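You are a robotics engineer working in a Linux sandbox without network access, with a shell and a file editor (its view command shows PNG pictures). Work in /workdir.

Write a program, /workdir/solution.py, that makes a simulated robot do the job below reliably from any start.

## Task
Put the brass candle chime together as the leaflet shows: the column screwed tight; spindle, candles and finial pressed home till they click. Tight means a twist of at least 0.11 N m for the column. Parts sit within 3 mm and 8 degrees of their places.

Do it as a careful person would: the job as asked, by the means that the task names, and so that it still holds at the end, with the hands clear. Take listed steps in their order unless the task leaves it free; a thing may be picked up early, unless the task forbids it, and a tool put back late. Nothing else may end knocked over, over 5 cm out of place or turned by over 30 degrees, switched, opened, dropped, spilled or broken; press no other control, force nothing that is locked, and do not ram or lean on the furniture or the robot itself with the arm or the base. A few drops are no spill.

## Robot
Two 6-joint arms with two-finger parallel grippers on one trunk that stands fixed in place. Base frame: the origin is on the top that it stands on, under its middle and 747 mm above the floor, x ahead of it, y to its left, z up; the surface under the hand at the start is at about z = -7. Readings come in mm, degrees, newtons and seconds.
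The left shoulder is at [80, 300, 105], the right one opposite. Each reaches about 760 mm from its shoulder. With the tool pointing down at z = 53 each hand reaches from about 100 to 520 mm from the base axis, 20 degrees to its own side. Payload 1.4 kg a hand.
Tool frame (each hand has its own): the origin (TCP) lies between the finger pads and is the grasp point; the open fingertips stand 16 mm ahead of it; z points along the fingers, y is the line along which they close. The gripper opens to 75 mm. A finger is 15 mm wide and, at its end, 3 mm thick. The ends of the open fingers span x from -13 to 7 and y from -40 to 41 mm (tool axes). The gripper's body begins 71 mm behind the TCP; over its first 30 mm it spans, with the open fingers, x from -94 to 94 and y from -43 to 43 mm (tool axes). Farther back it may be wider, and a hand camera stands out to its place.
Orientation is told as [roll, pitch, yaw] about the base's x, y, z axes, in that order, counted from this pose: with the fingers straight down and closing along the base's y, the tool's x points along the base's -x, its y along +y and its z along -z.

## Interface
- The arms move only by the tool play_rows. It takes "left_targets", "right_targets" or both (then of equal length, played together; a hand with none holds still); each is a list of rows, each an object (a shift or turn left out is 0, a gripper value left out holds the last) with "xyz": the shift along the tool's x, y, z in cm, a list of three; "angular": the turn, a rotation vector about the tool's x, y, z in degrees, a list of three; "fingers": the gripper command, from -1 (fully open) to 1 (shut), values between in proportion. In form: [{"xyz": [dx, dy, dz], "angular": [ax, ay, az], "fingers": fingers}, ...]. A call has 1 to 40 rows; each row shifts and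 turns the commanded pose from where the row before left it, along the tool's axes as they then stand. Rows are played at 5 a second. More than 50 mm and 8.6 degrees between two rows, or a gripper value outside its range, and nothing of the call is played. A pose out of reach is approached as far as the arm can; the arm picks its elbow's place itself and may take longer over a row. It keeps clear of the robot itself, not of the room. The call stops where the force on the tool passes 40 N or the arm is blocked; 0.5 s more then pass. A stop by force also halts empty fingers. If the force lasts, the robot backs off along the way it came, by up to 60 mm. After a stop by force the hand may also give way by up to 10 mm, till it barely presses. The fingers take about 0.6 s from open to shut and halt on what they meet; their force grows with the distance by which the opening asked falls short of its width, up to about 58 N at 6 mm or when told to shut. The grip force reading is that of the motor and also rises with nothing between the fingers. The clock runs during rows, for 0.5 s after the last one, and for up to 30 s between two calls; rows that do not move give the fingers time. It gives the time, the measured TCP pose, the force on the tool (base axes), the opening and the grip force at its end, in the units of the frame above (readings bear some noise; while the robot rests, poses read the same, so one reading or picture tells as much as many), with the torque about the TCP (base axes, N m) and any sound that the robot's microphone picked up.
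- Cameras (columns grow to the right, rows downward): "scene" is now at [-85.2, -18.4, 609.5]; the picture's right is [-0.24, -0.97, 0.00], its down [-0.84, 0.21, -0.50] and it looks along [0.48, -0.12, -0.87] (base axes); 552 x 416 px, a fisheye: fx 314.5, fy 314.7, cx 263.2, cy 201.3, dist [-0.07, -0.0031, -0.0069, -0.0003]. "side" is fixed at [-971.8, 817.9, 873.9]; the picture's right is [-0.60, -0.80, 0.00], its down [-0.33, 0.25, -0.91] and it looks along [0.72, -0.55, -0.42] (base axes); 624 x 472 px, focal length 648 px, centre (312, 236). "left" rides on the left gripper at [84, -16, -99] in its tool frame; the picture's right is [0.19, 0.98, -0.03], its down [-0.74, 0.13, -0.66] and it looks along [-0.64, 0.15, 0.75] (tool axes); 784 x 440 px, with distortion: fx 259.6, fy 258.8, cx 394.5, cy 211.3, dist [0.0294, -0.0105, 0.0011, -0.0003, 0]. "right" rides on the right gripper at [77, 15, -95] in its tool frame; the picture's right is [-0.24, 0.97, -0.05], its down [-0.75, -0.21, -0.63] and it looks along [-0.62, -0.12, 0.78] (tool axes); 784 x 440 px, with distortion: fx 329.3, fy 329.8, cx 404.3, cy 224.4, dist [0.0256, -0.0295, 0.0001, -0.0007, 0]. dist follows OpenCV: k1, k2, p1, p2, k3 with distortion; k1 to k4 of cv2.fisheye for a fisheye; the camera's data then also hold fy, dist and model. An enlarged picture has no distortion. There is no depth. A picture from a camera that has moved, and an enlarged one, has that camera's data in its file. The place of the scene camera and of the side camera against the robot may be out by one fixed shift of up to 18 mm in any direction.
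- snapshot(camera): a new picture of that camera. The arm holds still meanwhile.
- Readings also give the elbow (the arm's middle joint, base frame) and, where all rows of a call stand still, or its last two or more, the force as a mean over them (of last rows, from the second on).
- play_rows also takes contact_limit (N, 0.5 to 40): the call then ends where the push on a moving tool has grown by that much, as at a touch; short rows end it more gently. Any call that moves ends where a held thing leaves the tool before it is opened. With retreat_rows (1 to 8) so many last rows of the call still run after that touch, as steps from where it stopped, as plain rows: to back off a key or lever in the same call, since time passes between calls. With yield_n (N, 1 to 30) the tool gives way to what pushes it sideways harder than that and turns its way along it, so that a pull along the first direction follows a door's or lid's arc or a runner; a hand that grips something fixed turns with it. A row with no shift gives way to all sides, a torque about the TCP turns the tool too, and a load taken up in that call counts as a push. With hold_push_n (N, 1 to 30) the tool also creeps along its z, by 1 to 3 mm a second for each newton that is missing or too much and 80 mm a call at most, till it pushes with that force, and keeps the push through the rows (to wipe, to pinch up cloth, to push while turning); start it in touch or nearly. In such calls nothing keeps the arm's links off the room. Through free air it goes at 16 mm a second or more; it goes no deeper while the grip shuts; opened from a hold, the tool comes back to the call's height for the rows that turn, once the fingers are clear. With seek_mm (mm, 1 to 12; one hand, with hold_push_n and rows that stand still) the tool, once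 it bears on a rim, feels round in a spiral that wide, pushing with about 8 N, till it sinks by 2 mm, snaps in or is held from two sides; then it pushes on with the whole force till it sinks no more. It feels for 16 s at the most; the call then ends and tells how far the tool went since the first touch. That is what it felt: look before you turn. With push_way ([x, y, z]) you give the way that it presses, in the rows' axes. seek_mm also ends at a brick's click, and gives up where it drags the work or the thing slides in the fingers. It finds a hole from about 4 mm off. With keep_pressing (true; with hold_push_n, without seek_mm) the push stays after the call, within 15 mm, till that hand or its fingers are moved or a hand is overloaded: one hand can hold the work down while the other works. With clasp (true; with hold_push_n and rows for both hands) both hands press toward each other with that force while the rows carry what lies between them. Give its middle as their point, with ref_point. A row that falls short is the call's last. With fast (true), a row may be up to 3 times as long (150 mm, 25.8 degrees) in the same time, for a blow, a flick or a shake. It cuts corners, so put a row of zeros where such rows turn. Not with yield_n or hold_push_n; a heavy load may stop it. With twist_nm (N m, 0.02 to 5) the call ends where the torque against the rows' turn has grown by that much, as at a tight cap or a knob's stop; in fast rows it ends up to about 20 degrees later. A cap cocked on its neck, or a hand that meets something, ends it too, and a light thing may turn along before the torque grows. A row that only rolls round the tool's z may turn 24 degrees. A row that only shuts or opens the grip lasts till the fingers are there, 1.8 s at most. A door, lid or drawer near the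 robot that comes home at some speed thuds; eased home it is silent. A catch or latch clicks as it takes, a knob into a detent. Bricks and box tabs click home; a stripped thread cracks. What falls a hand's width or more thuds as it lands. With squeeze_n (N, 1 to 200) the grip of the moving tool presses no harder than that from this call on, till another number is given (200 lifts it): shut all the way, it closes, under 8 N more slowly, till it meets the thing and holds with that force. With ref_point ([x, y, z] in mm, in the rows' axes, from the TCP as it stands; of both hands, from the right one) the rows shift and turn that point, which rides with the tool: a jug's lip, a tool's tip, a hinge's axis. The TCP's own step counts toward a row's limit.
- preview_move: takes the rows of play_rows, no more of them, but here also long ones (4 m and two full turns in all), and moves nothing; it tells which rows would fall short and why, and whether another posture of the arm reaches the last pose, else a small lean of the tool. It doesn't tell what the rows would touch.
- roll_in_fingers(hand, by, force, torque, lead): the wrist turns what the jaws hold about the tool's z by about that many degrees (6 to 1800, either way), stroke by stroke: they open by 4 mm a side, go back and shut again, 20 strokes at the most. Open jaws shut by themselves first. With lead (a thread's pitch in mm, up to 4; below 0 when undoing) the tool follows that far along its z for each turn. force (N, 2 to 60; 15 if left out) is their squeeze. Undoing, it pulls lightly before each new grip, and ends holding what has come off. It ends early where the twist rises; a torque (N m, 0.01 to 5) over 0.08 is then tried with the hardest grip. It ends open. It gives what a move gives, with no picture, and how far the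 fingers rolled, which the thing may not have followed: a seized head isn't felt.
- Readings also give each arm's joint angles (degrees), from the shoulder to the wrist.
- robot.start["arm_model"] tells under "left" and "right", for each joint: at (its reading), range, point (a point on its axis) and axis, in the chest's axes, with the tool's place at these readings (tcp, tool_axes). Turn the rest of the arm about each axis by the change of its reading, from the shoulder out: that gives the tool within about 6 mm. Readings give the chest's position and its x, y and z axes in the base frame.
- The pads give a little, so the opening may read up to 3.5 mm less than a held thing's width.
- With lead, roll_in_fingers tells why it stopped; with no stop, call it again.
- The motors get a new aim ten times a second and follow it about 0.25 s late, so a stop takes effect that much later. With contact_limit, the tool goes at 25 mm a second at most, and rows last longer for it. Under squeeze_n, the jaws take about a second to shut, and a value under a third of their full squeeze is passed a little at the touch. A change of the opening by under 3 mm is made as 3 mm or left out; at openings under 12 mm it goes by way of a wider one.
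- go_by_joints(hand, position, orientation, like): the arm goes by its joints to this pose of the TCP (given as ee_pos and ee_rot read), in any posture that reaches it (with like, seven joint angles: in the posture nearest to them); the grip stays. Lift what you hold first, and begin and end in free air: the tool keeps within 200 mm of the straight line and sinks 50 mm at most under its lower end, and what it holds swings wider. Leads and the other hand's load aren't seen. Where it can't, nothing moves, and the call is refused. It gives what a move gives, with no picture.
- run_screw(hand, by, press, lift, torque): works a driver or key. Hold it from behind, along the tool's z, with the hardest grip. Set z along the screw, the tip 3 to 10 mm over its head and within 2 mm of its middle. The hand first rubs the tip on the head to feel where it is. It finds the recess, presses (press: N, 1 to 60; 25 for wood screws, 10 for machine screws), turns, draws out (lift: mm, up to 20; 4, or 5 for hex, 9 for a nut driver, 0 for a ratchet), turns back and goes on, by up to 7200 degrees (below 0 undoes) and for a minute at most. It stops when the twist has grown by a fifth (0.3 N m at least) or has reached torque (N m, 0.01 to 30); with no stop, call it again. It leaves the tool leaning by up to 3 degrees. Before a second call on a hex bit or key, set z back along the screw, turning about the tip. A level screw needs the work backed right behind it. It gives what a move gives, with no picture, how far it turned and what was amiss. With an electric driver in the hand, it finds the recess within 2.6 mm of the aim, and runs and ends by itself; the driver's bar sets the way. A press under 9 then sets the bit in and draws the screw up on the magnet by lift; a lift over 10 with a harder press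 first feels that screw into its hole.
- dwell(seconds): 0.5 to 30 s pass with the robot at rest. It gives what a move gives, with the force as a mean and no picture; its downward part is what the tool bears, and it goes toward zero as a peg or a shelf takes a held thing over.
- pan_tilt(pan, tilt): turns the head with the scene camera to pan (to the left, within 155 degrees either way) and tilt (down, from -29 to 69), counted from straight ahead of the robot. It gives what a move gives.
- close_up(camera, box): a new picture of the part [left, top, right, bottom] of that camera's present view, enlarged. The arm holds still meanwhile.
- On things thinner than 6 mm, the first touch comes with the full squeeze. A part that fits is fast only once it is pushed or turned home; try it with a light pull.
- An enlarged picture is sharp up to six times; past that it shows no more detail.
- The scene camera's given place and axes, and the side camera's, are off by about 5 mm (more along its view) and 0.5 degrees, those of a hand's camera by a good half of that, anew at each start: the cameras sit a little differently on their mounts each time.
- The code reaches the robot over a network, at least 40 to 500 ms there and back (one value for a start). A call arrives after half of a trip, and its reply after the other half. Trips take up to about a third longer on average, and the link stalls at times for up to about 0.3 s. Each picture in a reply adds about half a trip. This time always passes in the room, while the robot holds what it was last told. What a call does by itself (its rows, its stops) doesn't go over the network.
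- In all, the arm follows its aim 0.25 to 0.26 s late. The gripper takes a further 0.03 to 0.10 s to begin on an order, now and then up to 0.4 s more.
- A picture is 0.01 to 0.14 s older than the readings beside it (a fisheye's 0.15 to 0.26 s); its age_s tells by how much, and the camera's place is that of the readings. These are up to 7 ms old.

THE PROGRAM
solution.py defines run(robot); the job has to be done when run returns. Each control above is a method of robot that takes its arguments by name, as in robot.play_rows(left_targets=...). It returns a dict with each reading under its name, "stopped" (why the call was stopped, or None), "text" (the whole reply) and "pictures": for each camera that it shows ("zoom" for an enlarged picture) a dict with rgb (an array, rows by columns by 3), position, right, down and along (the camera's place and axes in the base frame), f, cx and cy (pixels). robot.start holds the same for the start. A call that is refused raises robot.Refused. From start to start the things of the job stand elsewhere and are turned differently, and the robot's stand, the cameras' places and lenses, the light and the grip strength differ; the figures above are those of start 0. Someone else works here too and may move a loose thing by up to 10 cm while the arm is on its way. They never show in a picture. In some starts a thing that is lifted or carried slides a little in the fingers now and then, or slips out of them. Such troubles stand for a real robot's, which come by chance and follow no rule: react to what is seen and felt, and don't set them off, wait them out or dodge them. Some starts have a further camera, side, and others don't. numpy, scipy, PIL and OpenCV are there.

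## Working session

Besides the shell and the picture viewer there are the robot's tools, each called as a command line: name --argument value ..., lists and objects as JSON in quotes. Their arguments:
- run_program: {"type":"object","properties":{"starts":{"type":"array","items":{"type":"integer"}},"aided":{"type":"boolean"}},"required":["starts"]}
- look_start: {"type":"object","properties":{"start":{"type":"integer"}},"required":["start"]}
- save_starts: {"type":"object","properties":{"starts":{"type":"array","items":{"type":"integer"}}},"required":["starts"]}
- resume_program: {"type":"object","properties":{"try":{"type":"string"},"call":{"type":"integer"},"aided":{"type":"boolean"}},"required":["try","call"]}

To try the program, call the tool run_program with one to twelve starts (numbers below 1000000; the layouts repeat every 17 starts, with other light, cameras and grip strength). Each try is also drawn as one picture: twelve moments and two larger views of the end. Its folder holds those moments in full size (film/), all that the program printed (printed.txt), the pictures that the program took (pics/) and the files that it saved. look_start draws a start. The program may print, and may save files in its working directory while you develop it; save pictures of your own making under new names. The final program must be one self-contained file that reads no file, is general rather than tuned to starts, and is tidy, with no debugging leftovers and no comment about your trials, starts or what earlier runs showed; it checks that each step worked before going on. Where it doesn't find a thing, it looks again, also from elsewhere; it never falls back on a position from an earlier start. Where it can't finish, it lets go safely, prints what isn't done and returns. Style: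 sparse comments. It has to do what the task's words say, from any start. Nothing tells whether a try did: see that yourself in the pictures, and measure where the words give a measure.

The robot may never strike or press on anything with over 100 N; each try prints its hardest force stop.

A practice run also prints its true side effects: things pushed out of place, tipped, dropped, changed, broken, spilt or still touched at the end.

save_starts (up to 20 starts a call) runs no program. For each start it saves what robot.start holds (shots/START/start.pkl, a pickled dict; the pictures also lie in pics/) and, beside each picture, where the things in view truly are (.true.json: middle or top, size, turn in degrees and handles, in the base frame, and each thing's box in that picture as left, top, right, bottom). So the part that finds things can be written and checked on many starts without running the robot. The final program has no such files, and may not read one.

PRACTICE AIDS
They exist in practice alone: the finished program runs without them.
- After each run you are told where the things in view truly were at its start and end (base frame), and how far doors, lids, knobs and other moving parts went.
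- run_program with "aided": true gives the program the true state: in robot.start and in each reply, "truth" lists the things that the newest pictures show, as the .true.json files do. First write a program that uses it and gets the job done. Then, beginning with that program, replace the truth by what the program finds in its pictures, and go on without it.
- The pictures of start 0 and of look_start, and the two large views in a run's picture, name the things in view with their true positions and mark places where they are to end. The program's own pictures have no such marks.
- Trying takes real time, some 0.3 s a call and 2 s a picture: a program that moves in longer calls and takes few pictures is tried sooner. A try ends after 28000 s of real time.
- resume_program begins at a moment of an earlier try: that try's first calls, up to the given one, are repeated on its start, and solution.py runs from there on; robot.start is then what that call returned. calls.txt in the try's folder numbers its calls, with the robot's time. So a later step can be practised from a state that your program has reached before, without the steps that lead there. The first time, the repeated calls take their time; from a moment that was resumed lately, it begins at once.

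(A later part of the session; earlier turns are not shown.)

```bash
cd /workdir && cat src/i_cell.py src/j_plan.py
```

```text
from h_find import *  # DEV
import dev  # DEV


# ---------------------------------------------------------------- the workplace: looking and moving about

class Cell:
    def __init__(self, robot):
        self.link, self.belief, self.rng = Link(robot), Belief(), np.random.default_rng(1)
        self.arms = self.link.arms = [Arm(self.link, self.belief, side) for side in ('left', 'right')]
        self.bodies = [Body(self.belief, kind) for kind in (
            BASE, LEAFLET, PARTS_BOARD, CANDLE_BOARD, FAN, CAROUSEL, COLUMN, *[CANDLE] * 4, FINIAL, BELL, BELL, SPINDLE)]
        self.base, self.boards = self.bodies[0], self.bodies[2:4]
        self.base.put(pose(p=(300, 0, -7)), spread(100, 0))
        self.clutter = np.zeros((0, 3))
        self.link.call('pan_tilt', pan=0, tilt=55)
        picture = self.link.call('snapshot', camera='scene')['pictures']['scene']
        self.head = Camera(self.belief, 'scene', picture, camera_pose(picture), spread(10, 0.6))

    def all(self, kind):
        return [b for b in self.bodies if b.kind is kind]

    def other(self, arm):
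        return self.arms[arm is self.arms[0]]

    def table(self):
        return self.base.point(0)[2]

    def floor(self, points):
        """The height of the table or board under each point."""
        height = np.zeros(len(points))
        for b in self.boards:
            if b.known:
                height[(abs(apply(inv(b.pose()), points)[:, :2]) < b.shape.cage[-1, :2] + 2).all(1)] = BOARD_Z
        return self.table() + height

    def solids(self, but=(), arms=None):
        found = [(b.shape, b.pose()) for b in self.bodies if b.known and b not in but]
        return found + [s for arm in (self.arms if arms is None else arms) for s in arm.solids()] + [(FIXED, pose())]

    def doubt(self, body, other, point=None):
        """Covariance of the body's shift (of its middle, or at the point) and turn against the other."""
        basis = twist_basis(np.eye(3), body.middle() if point is None else point)
        J = np.linalg.solve(basis, body.twist() - other.twist())
        return J @ self.belief.cov @ J.T

    def go(self, arm, q, **allowed):
        way = Space(self, arm, **allowed).route(arm.angles(), q)
        if way is None:
            raise Setback(f'no clear way for the {arm.side} arm')
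        arm.follow([*paced(way), q])
        arm.trim = np.zeros(6)

    def park(self, arm):
        if travel(arm.angles(), arm.parked) > 40:
            self.go(arm, arm.parked)

    def rise(self):
        for arm in self.arms:
            T = arm.pose()
            way = arm.solve(np.array([T, nudged(T, np.r_[0, 0, 50, 0, -14 * RAD, 0])]))
            arm.follow(paced([*way, HOME, arm.parked]))

    def viewpoints(self, arm, middle, near, far, low, high, count=8000):
        """Random postures whose camera sees the middle past the fingers, with the ways from it to the camera."""
        def draw(a, b):
            return self.rng.uniform(a, b, count)
        outward = spin(2, draw(0, 360)) @ spin(1, 90 - draw(low, high))
        eyes = outward @ spin(0, 180) @ spin(2, draw(0, 360)) @ spin(1, draw(-30, 30)) @ spin(0, draw(-22, -4))
        eyes[:, :3, 3] = middle + outward[:, :3, 2] * draw(near, far)[:, None]
        q = arm.solve(eyes @ inv(arm.camera.local()))
        good = (arm.slack(q) > 5) & (abs(q[:, 4]) < 65)
        return q[good], eyes[good, :3, 3] - middle

    def high_viewpoints(self, arm, *where):
        postures = self.viewpoints(arm, *where, 16000)[0]
        return postures[arm.tool_at(postures)[:, 2, 3] > self.table() + 160]

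    def sees(self, arm, q, points, but=()):
        """The share of the points that the arm's camera would see from the posture q."""
        frames = chain(arm.mount, q)
        eye = frames[-1] @ arm.camera.local()
        shown = arm.camera.lens.shows(apply(inv(eye), points), 12)
        return (shown & unhidden(points, eye[:3, 3], self.solids(but, [self.other(arm)]) + arm.solids(frames))).mean()

    def go_to_best(self, arm, postures, costs, test, **allowed):
        """Takes a cheap posture that is clear, passes the test and can be got to."""
        space, failures = Space(self, arm, **allowed), 0
        ranks = np.unique((np.linspace(0, 1, 400, endpoint=False) ** 2 * len(costs)).astype(int))[:len(costs)]
        for q in postures[np.argsort(costs)[ranks]]:
            if failures < 3 and space.clearance(q) > 22 and test(q):
                if way := space.route(arm.angles(), q):
                    arm.follow([*paced(way), q])
                    return True
                failures += 1
        return False

    def trace(self, view, body, T):
        solids = [] if body.kind is OPEN_JAWS else self.solids([body, *body.riders])
        trace = Trace(view, body, T, solids)
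        return trace if len(trace) >= 20 else None

    def look(self, camera, body, *others):
        points = np.vstack([b.skin() for b in (body, *others)])
        return self.link.view(camera, points, 6 + 2 * math.sqrt(self.doubt(body, camera).diagonal()[:3].max()))

    def sight(self, body, view, least=0.55, widest=9):
        """Fits a body whose place is roughly known. True if it is there, False if not, None if it is out of sight."""
        trace = view and self.trace(view, body, body.pose())
        if not trace or trace.share < 0.1:
            return None
        doubt = self.doubt(body, view.camera) + np.diag(spread(0.7, 0.3) ** 2)
        saved, expected, clear, T = self.belief.save(), body.pose(), trace.share > 0.55, body.pose()
        for widen in (1, 3, 9):
            if widen <= widest:
                T = search([trace], T, widen * doubt, self.rng, 1000 * widen)[0]
                trace = self.trace(view, body, T) or trace
                # An unlikely miss loosens the belief rather than bending it.
                miss = apply(T, body.shape.middle) - apply(expected, body.shape.middle)
                surprise = ramp(math.sqrt(miss @ np.linalg.solve(doubt[:3, :3], miss)), 2.5, 6)
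                if not body.fitted:
                    body.estimate.loosen(surprise * body.freedom(4))
                if view.camera.carrier:
                    view.camera.carrier.play.loosen(2 * surprise * Arm.PLAY)
                fit(self.belief, [trace], {body: T})
                dev.show([trace], 'sight', miss, np.sqrt(doubt.diagonal()[:3]), surprise, trace.share)  # DEV
                if trace.support >= least:
                    return True
                self.belief.restore(saved)
        return False if clear else None

    def candidates(self, body, view, tilts, anywhere=False):
        eye, table = view.camera.pose()[:3, 3], self.table()
        cover = self.solids([b for b in self.bodies if anywhere and b.kind is not body.kind
                             or b.kind.colour != body.kind.colour and b.kind is not LEAFLET])

        def covered(points):
            return ~unhidden(eye + (points - eye) * (table - eye[2]) / (points[:, 2:] - eye[2]), eye, cover)

        return likely_poses(view, body, table, self.solids([body]), tilts, covered, self.rng)

    def identify(self, body, view, anywhere=False):
        """Finds the body afresh in a close view, however it lies there."""
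        saved, carrier, body.found = self.belief.save(), body.carrier, False
        for score, T in self.candidates(body, view, body.kind.rests, anywhere)[:2]:
            trace = self.trace(view, body, T)
            twins = [b for b in self.all(body.kind) if b.known and norm(b.middle() - apply(T, b.shape.middle)) < 9]
            if trace and not twins:
                self.set_down(body, T)
                fit(self.belief, [trace], {body: T})
                dev.show([trace], 'identify', score, trace.likeness(body.pose()), trace.share, dev.off(body))  # DEV
                if trace.support > 0.65 and trace.likeness(body.pose()) > 0.1 and trace.share > 0.45:
                    body.found = True
                    return True
                self.belief.restore(saved)
                body.carrier = carrier
        return False

    def set_down(self, body, T):
        """Believes the body to rest at about T."""
        if body is self.base:
            body.estimate.value = T @ pose(p=body.pivot + (0, 0, self.table() - T[2, 3]))
            body.estimate.value[:3, :3] = frame(UP, T[:3, 0])
            body.estimate.loosen(body.freedom(40), keep=(0, 0, 1, 1, 1, 0))
            return
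        if body.kind.flat:
            T = pose(frame(UP, T[:3, 0]), T[:3, 3])
        body.put(T, spread(40, (body.kind.lean(T), body.kind.lean(T), 20)))
        gap = body.point(0)[2] - self.table()
        if not body.kind.flat:
            gap = body.skin()[:, 2].min() - self.floor(body.middle()[None])[0]
        J = np.linalg.solve(twist_basis(np.eye(3), body.middle()), body.twist() - self.base.twist())
        self.belief.observe(J[2:3], [-gap], 0.3 if body.kind.flat else 4)

    def find_missing(self, view, anywhere=False):
        for body in self.bodies:
            tried = []
            tilts = body.kind.rests[:None if view.camera.carrier or anywhere or body.middle().any() else 1]
            for score, T in [] if body.known or body.fitted else self.candidates(body, view, tilts, anywhere):
                middle = apply(T, body.shape.middle)
                if score > 0.33 and len(tried) < 3 and all(norm(middle - p) > 0.5 * body.shape.radius for p in tried):
                    tried.append(middle)
                    dev.log('candidate', body.kind.name, score, middle)  # DEV
                    close = view if body.kind.shape.radius > 140 else self.link.view(
                        view.camera, apply(T, body.shape.skin), 14)
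                    if close and self.identify(body, close, anywhere):
                        break

    def check(self, view, bodies):
        """Forgets those of the bodies that the view shows to be gone; True if there are none."""
        gone = False
        for body in [b for b in bodies if b.known and not b.carrier]:
            saved = self.belief.save()
            if self.sight(body, view, widest=1) is False:
                body.found = self.sight(body, self.look(view.camera, body)) is not False
                gone |= not body.found
            elif view.camera is self.head:
                self.belief.restore(saved)
        return not gone

    def panorama(self):
        """One sharp picture of the whole table, joined from the head's enlarged ones."""
        f, (left, top, right, bottom) = 800, (-1.02, -0.6, 1.02, 0.44)
        centre = -f * np.array([left, top])
        rgb = np.zeros((round(f * (bottom - top)), round(f * (right - left)), 3), np.uint8)
        for xs, ys in [((-0.6, 0.6), (top, 0))] + [((x - 0.34, x + 0.34), (-0.24, 0.42)) for x in (-0.66, 0.66, 0)]:
            uv = self.head.lens.pixels(box(np.linspace(*xs, 5), np.linspace(*ys, 5), [1]))
            tile = self.link.enlarge(self.head, np.clip([uv.min(0), uv.max(0)], 0, self.head.lens.size - 1).ravel())
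            warp = np.column_stack([np.eye(2) * f / tile.f, centre - tile.centre * f / tile.f])
            cv2.warpAffine(tile.rgb, warp, rgb.shape[1::-1], rgb, cv2.INTER_CUBIC, cv2.BORDER_TRANSPARENT)
        return View(self.head, rgb, f, centre)

    def wide_views(self):
        """The head's view, then the hands' views of one part of the table after another."""
        for arm in self.arms:
            self.park(arm)
        yield (view := self.panorama())
        grid = table_grid(30, self.table() + 15).reshape(-1, 3)
        grid = grid[(grid[:, 0] > 20) & (grid[:, 0] < 580) & (abs(grid[:, 1]) < 640)]
        unseen = np.ones(len(grid))
        while True:
            eye = view.camera.pose()[:3, 3]
            unseen[view.inside(view.project(grid), 20) & unhidden(grid, eye, self.solids(self.all(LEAFLET)))] *= 0.1
            missing = next(b for b in self.bodies if not b.known)
            board = self.boards[missing.kind in (CANDLE, BELL)]
            clue = missing.middle() if missing.middle().any() else board.middle()
            weights = unseen * np.exp(-norm(grid - clue, axis=1) / 200)
            spot = max(grid[::3], key=lambda p: weights[norm(grid - p, axis=1) < 140].sum())
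            unseen[norm(grid - spot, axis=1) < 140] *= 0.4
            arm = self.arms[int(spot[1] < 0)]
            postures, marks = self.high_viewpoints(arm, spot, 300, 420, 50, 90), spot + ring(110, 0, 16)
            self.park(self.other(arm))
            costs = travel(postures, arm.angles()) + 200 * arm.awkward(postures)
            dev.log('sweep', missing.kind.name, spot)  # DEV
            if any(self.go_to_best(arm, postures, costs, lambda q: self.sees(arm, q, marks, self.bodies) > share)
                   for share in (0.9, 0.6)):
                yield (view := self.link.view(arm.camera, marks, 90))

    def survey(self, *needed):
        """Brings the map of the table up to date."""
        patches = []
        for count, view in enumerate(self.wide_views()):
            self.check(view, self.bodies)
            self.find_missing(view, anywhere=count > 2)
            grid = table_grid(12, self.table() + 20)
            cloth = np.nan_to_num(view.colour_at('brass', grid) + view.colour_at('red', grid)) > 0.5
            patches.append((grid[ndimage.binary_opening(cloth, np.ones((4, 4)))], view.camera.pose()[:3, 3]))
            if all(b.known for b in (self.bodies if count < 6 else needed)) or count == 14:
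                break
        if not all(b.known for b in needed):
            raise Setback('not found: ' + ', '.join(b.kind.name for b in needed if not b.known))
        if all(b.known for b in self.bodies):
            parts = cKDTree(np.vstack([b.skin() for b in self.bodies]))
            cloth = np.vstack([points[unhidden(points, eye, self.solids(arms=()))] for points, eye in patches])
            self.clutter = thinned(np.vstack([self.clutter, cloth[parts.query(cloth)[0] > 35] + 15 * UP]), 12)

    def calibrate(self, arm):
        """Learns the arm's errors by looking at the base from postures that differ widely."""
        postures = self.high_viewpoints(arm, self.base.point(25), 190, 400, 28, 85)
        marks, visited, sightings, prior = self.base.skin()[::25], [], [], self.belief.save()
        while len(sightings) < 7 and len(visited) < len(sightings) + 2:
            costs = 0.05 * travel(postures, arm.angles()) + 40 * arm.awkward(postures)
            if visited:
                costs -= norm((postures[:, None] - visited) * (1.5, 1, 1, 1, 1, 0.7), axis=2).min(1)
            if not self.go_to_best(arm, postures, costs, lambda q: self.sees(arm, q, marks, [self.base]) > 0.8):
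                break
            visited.append(arm.angles())
            for body in [self.base] if sightings else [arm.jaws, self.base]:
                if self.sight(body, view := self.look(arm.camera, body), 0.6):
                    sightings.append((arm.reported, body, view))
        self.park(arm)
        if not self.check(self.look(self.head, self.base), [self.base]) or len(sightings) < 5:
            self.belief.restore(prior)
            raise Setback(f'the {arm.side} camera could not be tied to the base')
        # A second pass starts near the answer, where the filter's linear model holds.
        self.belief.cov, now = prior[1], arm.reported
        for reported, body, view in sightings:
            arm.stands_at(reported)
            self.sight(body, view, 0.6)
        arm.stands_at(now)
        arm.calibrated = True
from i_cell import *  # DEV


# ---------------------------------------------------------------- choosing grasps

SPINS = spin(2, np.arange(0, 360, 12))
SLANTS = (0, 12, -12, 24, -24, 36, -36, 46, -46, 54, -54, 62, -62, 72, -72, 82, -82, 90, -90, 100, -100, 115, -115)
HOVER, LIFT, SPARE, HARDEST = 55, 35, 16, 32


@dataclass
class Grasp:
    arm: Arm
    width: float
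    slant: float            # between the fingers and the part's axis
    hold: np.ndarray        # the tool's pose in the part's frame
    part: np.ndarray        # that frame, turned about the axis as the hand needs it
    cost: float


def holds_for(band, slant):
    """The tool's poses in the part's frame, from the deepest grip to the shallowest."""
    height, lowest, _ = band
    least = 15.5 - (height - lowest - 5.5 * abs(math.sin(slant * RAD))) / max(math.cos(slant * RAD), 0.1)
    depths = np.unique(np.maximum([5, 9, 11, 13], least * (abs(slant) < 50)))
    return np.array([backed(raised(spin(1, 180 - slant), height), depth) for depth in depths])


def grasps(cell, body, T):
    """For each arm, band and slant, the best way to take the body from the pose T."""
    parts = pose(frame(T[:3, 2], UP), T[:3, 3]) @ SPINS
    spaces = [Space(cell, arm, body, alone=True) for arm in cell.arms]
    for slant, band, space in itertools.product(SLANTS, body.kind.bands, spaces):
        space.opening, space.load, space.target = band[2] + SPARE, None, apply(T, body.shape.skin)
        holds = holds_for(band, slant)
        tools = (parts @ holds[:, None]).reshape(-1, 4, 4)
        paths = np.stack([tools, backed(tools, 20), backed(tools, HOVER), raised(tools, LIFT)], 1)
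        cost, k = space.cheapest(paths, np.repeat(0.7 * np.arange(len(holds)), len(parts)) + 8 * abs(tools[:, 2, 1]))
        if k is not None:
            yield Grasp(space.arm, band[2], slant, holds[k // len(parts)], parts[k % len(parts)], cost)


def turning_grasp(cell, body, drop):
    """The grasp from which a hand can go farthest clockwise round the standing body, and how far that is."""
    parts, found = (body.pose() @ SPINS)[::-1], []
    spaces = [Space(cell, arm, body, alone=True) for arm in cell.arms]
    for slant, band, space in itertools.product((0, 6, -6, 14, -14, 24, -24), body.kind.bands, spaces):
        space.opening, hold = band[2] + SPARE, holds_for(band, slant)[0]
        q = space.arm.solve(np.stack([raised(parts @ hold, h) for h in (-drop, 2)], 1))
        fine = [space.arm.slack(pair).min() > 3 and space.clearance(pair[0], 2) > 12 for pair in q]
        for k, part in enumerate(parts):
            count = (fine[k:] + fine[:k] + [False]).index(False)
            if count > 2 and space.arm.slack(space.arm.solve(backed(part @ hold, HOVER))) > 1:
                cost = abs(slant) + 15 * space.arm.awkward(np.roll(q, -k, 0)[:count]).max() - 12 * count
                found.append((Grasp(space.arm, band[2], slant, hold, part, cost), 12 * (count - 1)))
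    return min(found, key=lambda pair: pair[0].cost, default=(None, 0))


def placing(space, body, local, width, goal, seat=None, bound=math.inf):
    """The cost of lowering a body held at local to the goal, and the goal turned to suit that; None if none does."""
    space.opening, space.load, space.target = width + SPARE * 0.75, apply(local, body.shape.skin), None
    goals, rise = goal @ SPINS, seat.meet - seat.home + 20 if seat else LIFT
    tools = goals @ inv(local)
    extra = 8 * abs(tools[:, 2, 1])
    if seat and seat.finish == 'press':
        q = space.arm.solve(tools)
        give = torques_from(q, HARDEST, local[:3, 3]) / STIFFNESS
        extra += 12 * ramp(space.arm.slack(q - give), 2, -6) + np.nan_to_num(norm(give, axis=1)) / 15
    cost, k = space.cheapest(np.stack([tools, raised(tools, rise / 2), raised(tools, rise)], 1), extra, bound)
    return cost, None if k is None else goals[k]


def mates_of(cell, seat):
    return [cell.base] + [b for b in cell.base.riders if b.seat.place == seat.place]


def best_transfer(cell, body, T, options, goals, seat=None):
    """The cheapest of these grasps that can bring the body from T to one of the goals: cost, grasp, goal's index."""
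    mates = mates_of(cell, seat) if seat else ()
    best, spaces = (math.inf, None, None), {arm: Space(cell, arm, body, mates, alone=True) for arm in cell.arms}
    for grasp in options:
        start = grasp.cost + (grasp.slant / 35) ** 2
        if start - grasp.cost > best[0]:
            break
        for k, goal in enumerate(goals):
            cost, goal = placing(spaces[grasp.arm], body, inv(grasp.part @ grasp.hold) @ T, grasp.width, goal, seat,
                                 best[0] - start)
            if goal is not None:
                best = start + cost, grasp, k
    return best


def to_seat(cell, body, T, seats):
    goals = [cell.base.pose() @ seat.pose() for seat in seats]
    return best_transfer(cell, body, T, grasps(cell, body, T), goals, seats[0])


def free_spots(cell, body):
    """Level places with room round them, the roomiest and nearest to the base first."""
    grid = table_grid(20, cell.table() + 20).reshape(-1, 3)
    grid = grid[(grid[:, 0] > 140) & (grid[:, 0] < 480) & (abs(grid[:, 1]) < 520)]
    things = [b.skin() for b in cell.bodies if b.known and b is not body] + [FIXED.skin, cell.clutter]
    room = cKDTree(np.vstack(things)[:, :2]).query(grid[:, :2])[0]
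    grid[:, 2] = cell.floor(grid)
    costs, spots = 0.12 * abs(norm(grid - cell.base.middle(), axis=1) - 200) - np.minimum(room, 80), []
    for k in np.argsort(costs):
        if room[k] > body.shape.cage[-1, 0] + 18 and all(norm(grid[k] - p) > 70 for p in spots):
            spots.append(grid[k])
    return spots[:14]


def to_spot(cell, body, seats):
    """A grasp and a pose on the table from which the body is easier to fit; standing if it can be stood up."""
    T, spots = body.pose(), free_spots(cell, body)
    options, found = list(grasps(cell, body, T)), []
    for spot in spots if body.kind is not SPINDLE else []:
        cost, grasp, _ = best_transfer(cell, body, T, options, [pose(p=spot)])
        if grasp and (cost := cost + to_seat(cell, body, pose(p=spot), seats)[0]) < math.inf:
            found.append((cost, grasp, pose(p=spot)))
        if len(found) == 4:
            break
    if not found and angle(body.axis(), UP) > 40:
        tilt = min(body.kind.rests, key=lambda rest: abs(rest - angle(body.axis(), UP)))
        for arm, spot in itertools.product(cell.arms, spots):
            outward = spot - arm.mount[:3, 3]
            goal = pose(frame(UP, -outward), spot) @ spin(1, tilt) @ pose(p=-body.shape.middle)
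            goal = raised(goal, spot[2] - apply(goal, body.shape.skin)[:, 2].min())
            cost, grasp, _ = best_transfer(cell, body, T, options, [goal])
            if grasp and (then := next(grasps(cell, body, goal), None)) and abs(then.slant) < tilt - 20:
                found.append((cost + then.cost + (then.slant / 35) ** 2, grasp, goal))
            if len(found) == 4:
                break
    return min(found, key=lambda entry: entry[0], default=(math.inf, None, None))
```

```bash
cd /workdir && cat src/k_work.py src/l_fit.py src/m_main.py
```

```text
from j_plan import *  # DEV


# ---------------------------------------------------------------- taking things up and putting them down

def gripping(arm):
    return any(width - 6 < arm.opening < width + 4 for *_, width in arm.held.kind.bands)


def look_at_load(cell, arm):
    """Sees how the part sits in the hand; it may have slid or swung between the pads."""
    body = arm.held
    for slide in (2, 7):
        body.estimate.loosen(spread((slide, 0.1, slide), (0.3, 2.5 * slide, 0.3)))
        if gripping(arm) and cell.sight(body, cell.look(arm.camera, body), 0.65 if slide == 2 else 0.5):
            return
    raise Setback(f'the {body.kind.name} was not seen in the {arm.side} hand')


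def look_around(cell, arm, middle):
    """Makes sure that nothing near the middle has been moved."""
    near = [b for b in cell.bodies if b.kind is not LEAFLET and norm(b.middle() - middle) < 130 + b.shape.radius]
    if not cell.check(cell.link.view(arm.camera, middle + ring(130, 0, 24), 30), near):
        raise Setback('something has been moved')


def reach_for(cell, body, grasp):
    """Brings the open fingers round the body."""
    arm = grasp.arm

    def tool(back):
        return backed(realigned(grasp.part, body.pose()) @ grasp.hold, back)

    def look():
        if not cell.sight(body, cell.look(arm.camera, body), widest=3) and not body.fitted:
            body.found = False
            if view := cell.link.view(arm.camera, body.skin(), 30):
                cell.identify(body, view)
            raise Setback(f'the {body.kind.name} is not where it was')

    cell.park(cell.other(arm))
    arm.open_to(grasp.width + SPARE)
    cell.go(arm, arm.solve(tool(HOVER)))
    look()
    look_around(cell, arm, body.middle())
    space = Space(cell, arm, body)
    if min(space.clearance(arm.solve(tool(back)), NIMBLE) for back in (0, 15, 30, 45)) < TIGHT / 2:
        raise Setback(f'there is too little room round the {body.kind.name}')
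    arm.settle(tool(24), 2, 2)
    look()
    for within in (1.6, 1.6, 3):
        arm.ease(tool(0), 1.3)
        look()
        dev.log('grasp miss', offset(tool(0), arm.pose())[:3] @ arm.pose()[:3, :3])  # DEV
        if norm(offset(tool(0), arm.pose())[:3]) < within:
            return
    raise Setback(f'the fingers did not get round the {body.kind.name}')


def take_hold(cell, body, grasp):
    arm = grasp.arm
    reach_for(cell, body, grasp)
    arm.open_to(0)
    dev.log('closed', arm.opening, grasp.width, arm.force)  # DEV
    local = inv(arm.pose()) @ body.pose()
    local = pose(swing(local[:3, 2], local[:3, 2] * (1, 0, 1)) @ local[:3, :3], local[:3, 3] * (1, 0, 1))
    if body.fitted:
        cell.base.riders.remove(body)
    body.put(arm.pose() @ local, spread((1.2, 0.5, 1.2), (1, 3, 2)), arm)
    arm.held = body
    if not gripping(arm):
        raise Setback(f'the fingers missed the {body.kind.name}')


def pick(cell, body, grasp):
    take_hold(cell, body, grasp)
    local = body.local()  # DEV
    grasp.arm.glide(raised(grasp.arm.pose(), LIFT), 6)
    look_at_load(cell, grasp.arm)
    dev.log('in hand', offset(body.local(), local) / spread(1, 1), grasp.arm.opening)  # DEV


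def withdraw(cell, arm, body):
    """Draws the open hand off the body, backward or upward as there is room."""
    T, space = arm.pose(), Space(cell, arm, body)
    ways = [unit(share * UP - (1 - share) * T[:3, 2]) for share in (0, 0.3, 0.5, 0.7, 1)]
    paths = np.array([[shifted(T, way * far * share) for share in (0.3, 0.6, 1)] for far in (HOVER, 25) for way in ways])
    best = space.cheapest(paths, 0.3 * np.arange(len(paths)))[1]
    arm.glide(backed(T, 25) if best is None else paths[best, -1], 7)


def let_go(cell, arm):
    """Lets the part's weight down, opens the hand and draws it away."""
    body, arm.held = arm.held, None
    arm.follow([arm.angles()] * 2)
    before = arm.pose()  # DEV
    arm.open_to(arm.opening + 0.85 * SPARE)
    dev.log('opened', offset(arm.pose(), before)[:3], arm.force)  # DEV
    withdraw(cell, arm, body)


def put_down(cell, arm, goal):
    body = arm.held
    goal = placing(Space(cell, arm), body, body.local(), arm.opening, goal)[1]
    if goal is None:
        raise Setback(f'the {body.kind.name} cannot be put down there')

    def tool(height):
        return raised(goal, height) @ inv(body.local())

    cell.go(arm, arm.solve(tool(LIFT)))
    look_at_load(cell, arm)
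    look_around(cell, arm, goal[:3, 3])
    arm.settle(tool(12), 1.5, 2)
    for height in range(-3, -16, -4):
        before = body.middle()[2]
        arm.glide(tool(height), 4)
        dev.log('down', height, offset(body.pose(), goal) / spread(1, 1), arm.force)  # DEV
        if before - body.middle()[2] < 2:
            break
    cell.set_down(body, body.pose())
    let_go(cell, arm)
    body.found = bool(cell.sight(body, cell.link.view(arm.camera, body.skin(), 30)))
    dev.log('stands', body.found, dev.off(body))  # DEV
from k_work import *  # DEV


# ---------------------------------------------------------------- fitting a part

class Fitting:
    """Brings the part that an arm holds to its seat, watched by all cameras that can see it."""

    def __init__(self, cell, arm, seat):
        self.cell, self.arm, self.body, self.seat = cell, arm, arm.held, seat
        self.mates = mates_of(cell, seat)
        self.guide = self.mates[:3][-1]
        self.cameras, self.turn, self.clicks = [arm.camera, cell.head], self.body.pose(), cell.link.clicks

    def frame(self):
        """The base's frame, as the guiding part stands on it."""
        return self.guide.pose() @ inv(self.guide.seat.pose()) if self.guide.fitted else self.guide.pose()

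    def tool(self, height):
        return realigned(self.turn, self.frame() @ self.seat.pose(height)) @ inv(self.body.local())

    def tip(self):
        """Where part and mate meet."""
        return apply(self.frame(), (*self.seat.place, self.seat.meet + self.body.kind.mouth))

    def place(self):
        """How far the part's mouth is off the mate's axis, and the part's height."""
        mouth = self.body.kind.mouth
        return apply(inv(self.frame() @ self.seat.pose(mouth)), self.body.point(mouth))

    def post_watcher(self):
        """Sets the other hand's camera across the first one's line of sight."""
        cell, arm, tip = self.cell, self.arm, self.tip()
        watcher, home = cell.other(arm), arm.solve(self.tool(self.seat.home))
        postures, ways = cell.viewpoints(watcher, tip, 170, 420, 8, 55, 20000)
        along = unit((arm.camera.pose()[:3, 3] - tip)[:2])
        costs = (4 * (unit(ways[:, :2]) @ along) ** 2 + 2 * unit(ways)[:, 2] + norm(ways, axis=1) / 120
                 + watcher.awkward(postures))
        marks = np.vstack([tip + ring(7, z, 6) for z in (-12, -3, 8, 20)])
        beside = [home, home - arm.burden(home, HARDEST * (self.seat.finish == 'press')) / STIFFNESS]
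        if any(cell.go_to_best(watcher, postures, costs, beside=beside,
                               test=lambda q: cell.sees(watcher, q, marks, [self.guide, self.body]) > share)
               for share in (0.85, 0.5)):
            self.cameras.append(watcher.camera)

    def measure(self):
        cell, body = self.cell, self.body
        body.estimate.loosen(spread((0.3, 0.05, 0.3), (0.1, 0.6, 0.1)))
        for arm in cell.arms:
            arm.shake(0.03)
        for camera in list(self.cameras):
            points = np.vstack([body.skin(), self.tip() + ring(22, -22, 60), self.tip() - 50 * UP])
            view = cell.link.view(camera, points, 8)
            seen = [cell.sight(b, view, widest=3) for b in (*self.mates, body)]
            if camera is cell.head and seen[-1] is None:
                self.cameras.remove(camera)
            dev.log(' seen', camera.name, seen, self.place())  # DEV
        dev.log('measured', self.place(), np.sqrt(cell.doubt(body, self.guide, self.tip()).diagonal()[:3]), dev.rel(body))  # DEV

    def approach(self):
        cell, arm, seat, body = self.cell, self.arm, self.seat, self.body
        space = Space(cell, arm, mates=self.mates, alone=True)
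        self.turn = placing(space, body, body.local(), arm.opening, self.frame() @ seat.pose(), seat)[1]
        if self.turn is None:
            raise Setback(f'the {body.kind.name} cannot be fitted as it is held')
        cell.park(cell.other(arm))
        space = Space(cell, arm)
        stops = [q for q in space.above(arm.solve(self.tool(seat.meet + 20))) if space.clearance(q) > 14]
        if stops:
            cell.go(arm, min(stops, key=lambda q: abs((arm.tool_at(q) @ body.local())[2, 3] - cell.table() - 130)))
        look_around(cell, arm, cell.base.point(0))
        look_at_load(cell, arm)
        cell.go(arm, arm.solve(self.tool(seat.meet + 20)))
        self.post_watcher()
        for camera in self.cameras:
            if camera.carrier and not cell.check(cell.look(camera, cell.base), [cell.base]):
                raise Setback('the base is not where it was')
        self.measure()

    def insert(self):
        """Lines the part up just over its mate and lowers it, till it no longer lands on the rim."""
        arm, seat = self.arm, self.seat
        for _ in range(5):
            for _ in range(3):
                arm.settle(self.tool(seat.meet + 7), 0.6)
                self.measure()
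                if norm(self.place()[:2]) < 0.7:
                    break
            arm.glide(self.tool(seat.meet - 10), 3)
            dev.log('lowered', self.place(), arm.force, dev.rel(self.body))  # DEV
            if self.place()[2] < seat.meet - 3.5:
                return
            arm.glide(self.tool(seat.meet + 10), 4)
        raise Setback(f'the {self.body.kind.name} does not go in')

    def push(self, forces):
        """Bears down with one force after another till the part clicks, and eases off."""
        q, last = self.arm.solve(self.tool(max(self.place()[2] - 1, self.seat.home))) + self.arm.trim, 0
        for force in forces:
            if self.cell.link.clicks == self.clicks:
                self.arm.follow([q] * 8, np.r_[np.linspace(last, force, 7)[1:], force, force])
                dev.log('pushed', force, self.place(), self.arm.force, dev.rel(self.body))  # DEV
                last = force
        self.arm.follow([q] * 7, np.r_[np.linspace(last, 0, 7)[1:], 0])

    def finish(self):
        cell, arm, seat, body = self.cell, self.arm, self.seat, self.body
        try:
            arm.glide(self.tool(seat.home - 4), 4)
            self.push(range(8, HARDEST + 1, 4) if seat.finish == 'press' else [2])
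            dev.log('seated', self.place(), dev.rel(body))  # DEV
        finally:
            if gripping(arm):
                T = realigned(body.pose(), self.frame() @ seat.pose(max(self.place()[2], seat.home)))
                body.put(T, spread((0.3, 0.3, 1.5), (0.5, 0.5, 5)), cell.base)
                body.seat = seat
                cell.base.riders.append(body)
                let_go(cell, arm)
        self.measure()
        clicked = cell.link.clicks > self.clicks
        body.secure = seat.finish == 'press' and clicked or seat.finish == 'hang' and self.place()[2] < seat.home + 2.5


def screw_tight(cell, body):
    """Turns the column clockwise, stroke by stroke, till it resists with more than the twist asked for."""
    def height():
        return apply(inv(cell.base.pose()), body.point(0))[2]

    def swing_round(start, end, lower, **options):
        part = realigned(grasp.part, cell.base.pose() @ body.seat.pose(height() - lower))
        q = arm.solve(part @ spin(2, -np.linspace(start, end, int(abs(end - start) / 8) + 3)) @ grasp.hold)
        if np.isnan(q).any():
            raise Setback('the column is out of reach')
        return arm.play_rows(arm.rows_through(q), **options)

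    grasp, sweep = turning_grasp(cell, body, height() - body.seat.home + 3)
    if not grasp:
        raise Setback('no hand can turn the column')
    arm = grasp.arm
    reach_for(cell, body, grasp)
    for stroke in range(int(8 * 360 / sweep)):
        arm.open_to(0)
        if abs(arm.opening - grasp.width) > 5:
            break
        if swing_round(0, sweep, 3, twist_nm=0.14)['stopped']:
            T = inv(body.pose()) @ arm.pose()
            arm.follow(arm.solve(body.pose() @ spin(2, (-1, -2, -3, -3.5, -3.5)) @ T))
            body.secure = arm.moment[2] > 0.2
            dev.log('tightened', arm.moment, dev.rel(body))  # DEV
            arm.follow([arm.angles()] * 2)
        dev.log('stroke', stroke, arm.moment, height(), dev.rel(body))  # DEV
        arm.open_to(grasp.width + SPARE)
        if not body.secure:
            swing_round(-rotvec(inv(realigned(grasp.part, body.pose()))[:3, :3] @ (arm.pose() @ inv(grasp.hold))[:3, :3]
                                @ spin(2, sweep / 2)[:3, :3])[2] / RAD + sweep / 2, 0, 0)
        if body.secure or stroke % 3 == 2:
            body.estimate.loosen(spread((0, 0, 1.5), 0))
            view = cell.look(arm.camera, cell.base)
            if not cell.check(view, [cell.base]):
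                break
            cell.sight(body, view)
        if body.secure:
            break
    arm.open_to(grasp.width + SPARE)
    withdraw(cell, arm, body)
    dev.log('screwed', body.secure, height(), dev.rel(body))  # DEV
    body.secure &= height() < body.seat.home + 2
    if not body.secure:
        raise Setback('the column is not tight yet')
    body.put(cell.base.pose() @ body.seat.pose(), spread(0.2, 0.2), cell.base)
from l_fit import *  # DEV


# ---------------------------------------------------------------- the job

def open_seats(cell):
    """The seats of the first step of the leaflet that is not done."""
    taken = [b.seat for b in cell.base.riders]
    return next(filter(None, ([seat for seat in seats if seat not in taken] for seats in STEPS)), [])


def fit_load(cell, arm, seat):
    fitting = Fitting(cell, arm, seat)
    fitting.approach()
    fitting.insert()
    fitting.finish()


def refit(cell, body):
    """Takes hold of a part that sits short of home and pushes it again."""
    grasp = to_seat(cell, body, body.pose(), [body.seat])[1]
    if not grasp:
        raise Setback(f'the {body.kind.name} cannot be gripped where it sits')
    take_hold(cell, body, grasp)
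    Fitting(cell, grasp.arm, body.seat).finish()


def relocate(cell, body, seats):
    _, grasp, goal = to_spot(cell, body, seats)
    if not grasp:
        raise Setback(f'the {body.kind.name} cannot be taken up as it lies')
    dev.log('RELOCATE', body.kind.name, grasp.arm.side, grasp.slant, goal[:3, 3], goal[:3, 2])  # DEV
    pick(cell, body, grasp)
    put_down(cell, grasp.arm, goal)


def use_load(cell, arm, seats):
    """Fits the part that is in the hand already, or puts it down if it is held unsuitably."""
    body = arm.held
    look_at_load(cell, arm)
    hold = Grasp(arm, arm.opening, 0, inv(body.local()), pose(), 0)
    if seats[0].kind is body.kind:
        k = best_transfer(cell, body, pose(), [hold], [cell.base.pose() @ s.pose() for s in seats], seats[0])[2]
        if k is not None:
            return fit_load(cell, arm, seats[k])
    goals = [pose(p=spot) for spot in free_spots(cell, body)]
    k = best_transfer(cell, body, pose(), [hold], goals)[2]
    if k is None:
        raise Setback(f'there is no place for the {body.kind.name}')
    put_down(cell, arm, goals[k])


def advance(cell):
    """Does the next thing that the state of the job calls for."""
    if not all(arm.calibrated for arm in cell.arms):
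        if not cell.base.known:
            cell.find_missing(cell.panorama())
        return cell.calibrate(next(arm for arm in cell.arms if not arm.calibrated))
    for body in cell.base.riders:
        if not body.secure:
            if not cell.base.known:
                cell.survey(cell.base)
            return (screw_tight if body.seat.finish == 'screw' else refit)(cell, body)
    seats = open_seats(cell)
    loose = [b for b in cell.all(seats[0].kind) if not b.fitted]
    cell.survey(cell.base, *loose)
    dev.checkpoint(cell, 'next ' + seats[0].kind.name)  # DEV
    for arm in cell.arms:
        if arm.held:
            return use_load(cell, arm, seats)
    plans = []
    for body in loose:
        plans.append((*to_seat(cell, body, body.pose(), seats), body))
        if plans[-1][0] < 4:
            break
    cost, grasp, k, body = min(plans, key=lambda plan: plan[0])
    if not grasp:
        return relocate(cell, body, seats)
    dev.log('PLAN', body.kind.name, cost, grasp.arm.side, grasp.slant, grasp.width, seats[k].place, dev.off(body))  # DEV
    pick(cell, body, grasp)
    fit_load(cell, grasp.arm, seats[k])


def recover(cell):
    """Gets the hands clear after a setback and notes what has slipped out of them."""
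    for arm in cell.arms:
        body = arm.held
        if body and not gripping(arm):
            body.put(body.pose(), spread(30, 30))
            arm.held, body.found = None, False
            arm.open_to(arm.opening + SPARE)
        if Space(cell, arm).clearance(arm.angles()) < 10:
            if arm.held:
                arm.glide(raised(arm.pose(), 20), 5)
            else:
                withdraw(cell, arm, None)


def undone(cell):
    done = [b.seat for b in cell.base.riders if b.secure]
    return [seat.kind.name for seats in STEPS for seat in seats if seat not in done]


def work(cell):
    setbacks = 0
    while undone(cell) and setbacks < 8:
        left = len(undone(cell))
        try:
            if setbacks:
                recover(cell)
            advance(cell)
        except Setback as setback:
            print('Setback:', setback)
            dev.log('SETBACK', setback)  # DEV
            setbacks += 1
        setbacks *= len(undone(cell)) == left
    if undone(cell):
        print('Not fitted:', ', '.join(undone(cell)))


def run(robot):
    cell = Cell(robot)
    cell.rise()
    work(cell)
```

```bash
cd /workdir && cat src/dev.py tools/build.py tools/ed.py tools/summ.py; ls exp tools; ls runs | tail -20
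```

```text
"""Development aids; never part of the final program."""
import os,pickle,time,copy,resource
import numpy as np, cv2
cv2.setNumThreads(1)
np.set_printoptions(precision=2,suppress=True,linewidth=200)
S=dict(n=0,k=0,t0=time.time(),truth={},sim=0,out='.',echo=False,views=[],all=[])
def fmt(x):
    if isinstance(x,(float,np.floating)): return '%.2f'%x
    if isinstance(x,(list,tuple)): return '['+' '.join(fmt(y) for y in x)+']'
    return str(x)
def log(*a):
    s='%d|%d|%d '%(S['n'],time.time()-S['t0'],time.process_time())+' '.join(fmt(x) for x in a)
    if S['echo']: print(s)
    else: open(S['out']+'/log.txt','a').write(s+'\n')
def draw(traces):
    ims={}
    for t in traces:
        im=ims.setdefault(id(t.view),np.ascontiguousarray(t.view.rgb[...,::-1]))
        uv=t.pixels(t.body.pose())[0]
        for a,h in zip(uv,getattr(t,'hits',np.ones(len(uv)))): cv2.circle(im,tuple((a*16).clip(-1e6,1e6).astype(int)),14,(0,255,0) if h else (255,0,255),-1,16,4)
    return list(ims.values())
def off(body):
    """believed middle minus the nearest true one"""
    T=[t for t in S['all'] if t['name'].endswith(body.kind.name)]
    if not T: return '?'
    t=min(T,key=lambda t:np.linalg.norm(body.middle()-t['centre']))
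    return 'off %s tilt %.0f/%d'%((body.middle()-t['centre']).round(1),np.degrees(np.arccos(np.clip(body.axis()[2],-1,1))),t['tilt'])
def note(truth):
    if not truth: return
    S['truth']=truth; keep=[]
    for t in S['all']:
        same=[u for u in truth if u['name']==t['name']]
        most={'chime candle':4,'bell':2}.get(t['name'],1)
        if len(same)+sum(u['name']==t['name'] for u in keep)<most and all(np.linalg.norm(np.subtract(u['centre'],t['centre']))>5 for u in same): keep.append(t)
    S['all']=list(truth)+keep
def show(traces,tag,*more):
    S['k']+=1; t=traces[0]; wide=t.scale*t.body.shape.radius<70 or t.view.size[0]>800
    if wide and tag=='sight' and t.support>.55: return
    log(' ',tag,'#%d'%S['k'],'%s/%s:%.2f(%d)'%(t.view.camera.name[0],t.body.kind.name[:4]+t.body.kind.name[7:8],t.support,len(t)),*[m.round(1) if isinstance(m,np.ndarray) else m for m in more])
    os.makedirs(S['out']+'/dbg',exist_ok=True)
    cv2.imwrite(S['out']+'/dbg/%04d.jpg'%S['k'],draw(traces)[0],[1,85])
class Tap:
    """Counts calls and records replies."""
    def __init__(s,robot):
        s.start=robot.start; s.Refused=robot.Refused; s._r=robot; note(robot.start.get('truth'))
        s._f=open('replies.pkl','wb'); s._rec('start',{},robot.start)
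    def _rec(s,name,k,r):
        r=dict(r)
        if 'pictures' in r: r['pictures']={c:dict(p,rgb=p['rgb'].shape) for c,p in r['pictures'].items()}
        pickle.dump((S['n'],name,k,r),s._f); s._f.flush()
    def __getattr__(s,name):
        if name.startswith('_'): raise AttributeError(name)
        def f(**k):
            S['n']+=1
            try: r=getattr(s._r,name)(**k)
            except s.Refused as e: log('REFUSED',name,e); s._rec(name,k,{'refused':str(e)}); raise
            s._rec(name,k,r)
            note(r.get('truth'))
            odd=[l for l in r['text'].split('\n') if not l.startswith(('left_','right_','time_s','chest','head pan','taken')) and 'joints allow' not in l and 'of its own' not in l]
            if odd or r['stopped']: log('  >>',name,r['stopped'],odd)
            return r
        return f
def checkpoint(c,tag):
    who=lambda x:None if x is None else (c.arms+c.bodies).index(x)
    import c_parts; seats=sum(c_parts.STEPS,[])
    pickle.dump(dict(saved=c.belief.save(),found=[b.found for b in c.bodies],secure=[b.secure for b in c.bodies],carrier=[who(b.carrier) for b in c.bodies],seat=[b.seat and seats.index(b.seat) for b in c.bodies],riders=[who(b) for b in c.base.riders],
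      clutter=c.clutter,arms=[(a.aim,a.trim,who(a.held),a.calibrated) for a in c.arms],reading={k:v for k,v in c.link.reading.items() if k!='pictures'},all=S['all'],first=S.get('first',os.getcwd())),open('ck%d.pkl'%S['n'],'wb'))
    log('CHECKPOINT',tag)
def resume(Cell,run,n,robot=None):
    import sys,c_parts; sys.path.insert(0,'/workdir/tools'); import rec
    W=pickle.load(open('/workdir/runs/%s/ck%d.pkl'%(run,n),'rb')); c=Cell(rec.Replay(W['first'],False)); who=lambda i:None if i is None else (c.arms+c.bodies)[i]; seats=sum(c_parts.STEPS,[])
    c.link.reading=W['reading']
    for a,(aim,trim,held,cal) in zip(c.arms,W['arms']): a.read(); a.aim,a.trim,a.held,a.calibrated=aim,trim,who(held),cal
    c.belief.restore(W['saved']); c.clutter=W['clutter']; c.base.riders=[who(i) for i in W['riders']]
    for b,f,k,s in zip(c.bodies,W['found'],W['carrier'],W['seat']): b.found,b.carrier,b.seat=f,who(k),None if s is None else seats[s]
    for b,s in zip(c.bodies,W.get('secure',())): b.secure=s
    S.update(n=n,all=W['all'],first=W['first'])
    if robot: c.link.robot=Tap(robot)
    return c
def mem(): return resource.getrusage(resource.RUSAGE_SELF).ru_maxrss//1024
def rel(body):
    """true middle of the nearest thing of that kind against the base's axis and foot"""
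    T=[t for t in S['all'] if t['name'].endswith(body.kind.name)]; B=[t for t in S['all'] if t['name']=='chime base']
    if not T or not B: return '?'
    t=min(T,key=lambda t:np.linalg.norm(body.middle()-t['centre'])); b=B[0]
    return 'true r%.0f h%.0f y%.0f t%d'%(np.linalg.norm(np.subtract(t['centre'],b['centre'])[:2]),t['foot_top_z'][0]-b['foot_top_z'][0],t['yaw'],t['tilt'])
"""build.py [out] : join src into one file, check for undefined and unused names"""
import glob,re,sys,ast,builtins,symtable,collections
out=sys.argv[1] if len(sys.argv)>1 else '/tmp/built.py'
text='\n'.join(''.join(l for l in open(f) if not l.rstrip().endswith('# DEV')) for f in sorted(glob.glob('/workdir/src/?_*.py')))
text=re.sub(r'\n{4,}','\n\n\n',text); open(out,'w').write(text)
g={}; exec(compile(text,out,'exec'),g)
def walk(t):
    for s in t.get_symbols():
        if t.get_name()!='top' and s.is_global() and s.is_referenced() and s.get_name() not in g and not hasattr(builtins,s.get_name()): print('UNDEFINED',s.get_name(),'in',t.get_name())
    for c in t.get_children(): walk(c)
walk(symtable.symtable(text,out,'exec'))
if '-u' in sys.argv:
    W=collections.Counter(re.findall(r'[A-Za-z_]\w*',text))
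    for n in ast.walk(ast.parse(text)):
        name=getattr(n,'name',None) or (isinstance(getattr(n,'ctx',0),ast.Store) and (getattr(n,'id',None) or getattr(n,'attr',None))) or getattr(n,'arg',None)*isinstance(n,ast.arg) if not isinstance(n,ast.keyword) and (hasattr(n,'name') or hasattr(n,'arg') or isinstance(getattr(n,'ctx',0),ast.Store) and not isinstance(n,(ast.Tuple,ast.Subscript,ast.Starred,ast.List))) else None
        if name and W[name]==1: print('unused',name)
    for i,l in enumerate(text.split('\n')):
        if len(l)>120: print('long',i+1,l.strip()[:60])
print(len(text.split('\n')),'lines')
def sub(f,a,b,n=1):
    f='/workdir/src/'+f if '/' not in f else f
    s=open(f).read(); assert s.count(a)>=1,('missing',f,a); assert n==0 or s.count(a)==n,('count',s.count(a),f,a); open(f,'w').write(s.replace(a,b))
def redef(f,name,text):
    """replace def/class `name` (as the header begins, e.g. 'def fit(') by text"""
    f='/workdir/src/'+f if '/' not in f else f
    L=open(f).read().split('\n'); I=[i for i,l in enumerate(L) if l.strip().startswith(name)]; assert len(I)==1,(name,I)
    i=I[0]; ind=len(L[i])-len(L[i].lstrip()); j=i+1
    while j<len(L) and (not L[j].strip() or len(L[j])-len(L[j].lstrip())>ind): j+=1
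    while not L[j-1].strip(): j-=1
    if not text.strip():
        while j<len(L) and not L[j].strip(): j+=1
        L[i:j]=[]
    else: L[i:j]=text.strip('\n').split('\n')
    open(f,'w').write('\n'.join(L))
import json,glob,pickle,sys
for s in map(int,sys.argv[1:]):
    T={}
    for f in sorted(glob.glob(f'shots/{s}/pics/*.true.json')):
        d=json.load(open(f))
        d=d if isinstance(d,list) else d.get('things',d)
        for t in d:
            T[(t['name'],tuple(t.get('centre',[0])))]=t
    st=pickle.load(open(f'shots/{s}/start.pkl','rb'))
    print('==',s,list(st['pictures']),st['head pan, tilt'],st['left_ee_pos'],st['right_ee_pos'])
    print('; '.join(f"{k[0].replace('chime ','')} {[int(x) for x in k[1]]} y{t.get('yaw',0):.0f}"+(f" TILT{t['tilt']}" if t.get('tilt') else '') for k,t in sorted(T.items())))
exp:
__pycache__
car.pkl
fit2.py
fitk.py
fitshape.py
fr.py
fs2.py
grip.py
half.py
kin0.py
meas.py
sfm.py
show.py
t_batch.py
t_board.py
t_cal.py
t_col.py
t_err.py
t_find.py
t_fric.py
t_kin.py
t_lag.py
t_leaf.py
t_plan.py
t_probe.py
util.py

tools:
__pycache__
build.py
dev_sol.sh
ed.py
lg.sh
mont.py
rec.py
summ.py
013_start30
014_start30
015_start30
016_start30
017_start30
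018_start30
019_start30
020_start30
021_start30
022_start30
023_start30
024_start30
025_start30
026_start30
027_start30
028_start30
029_start30
030_start30
031_start30
031_start33
```

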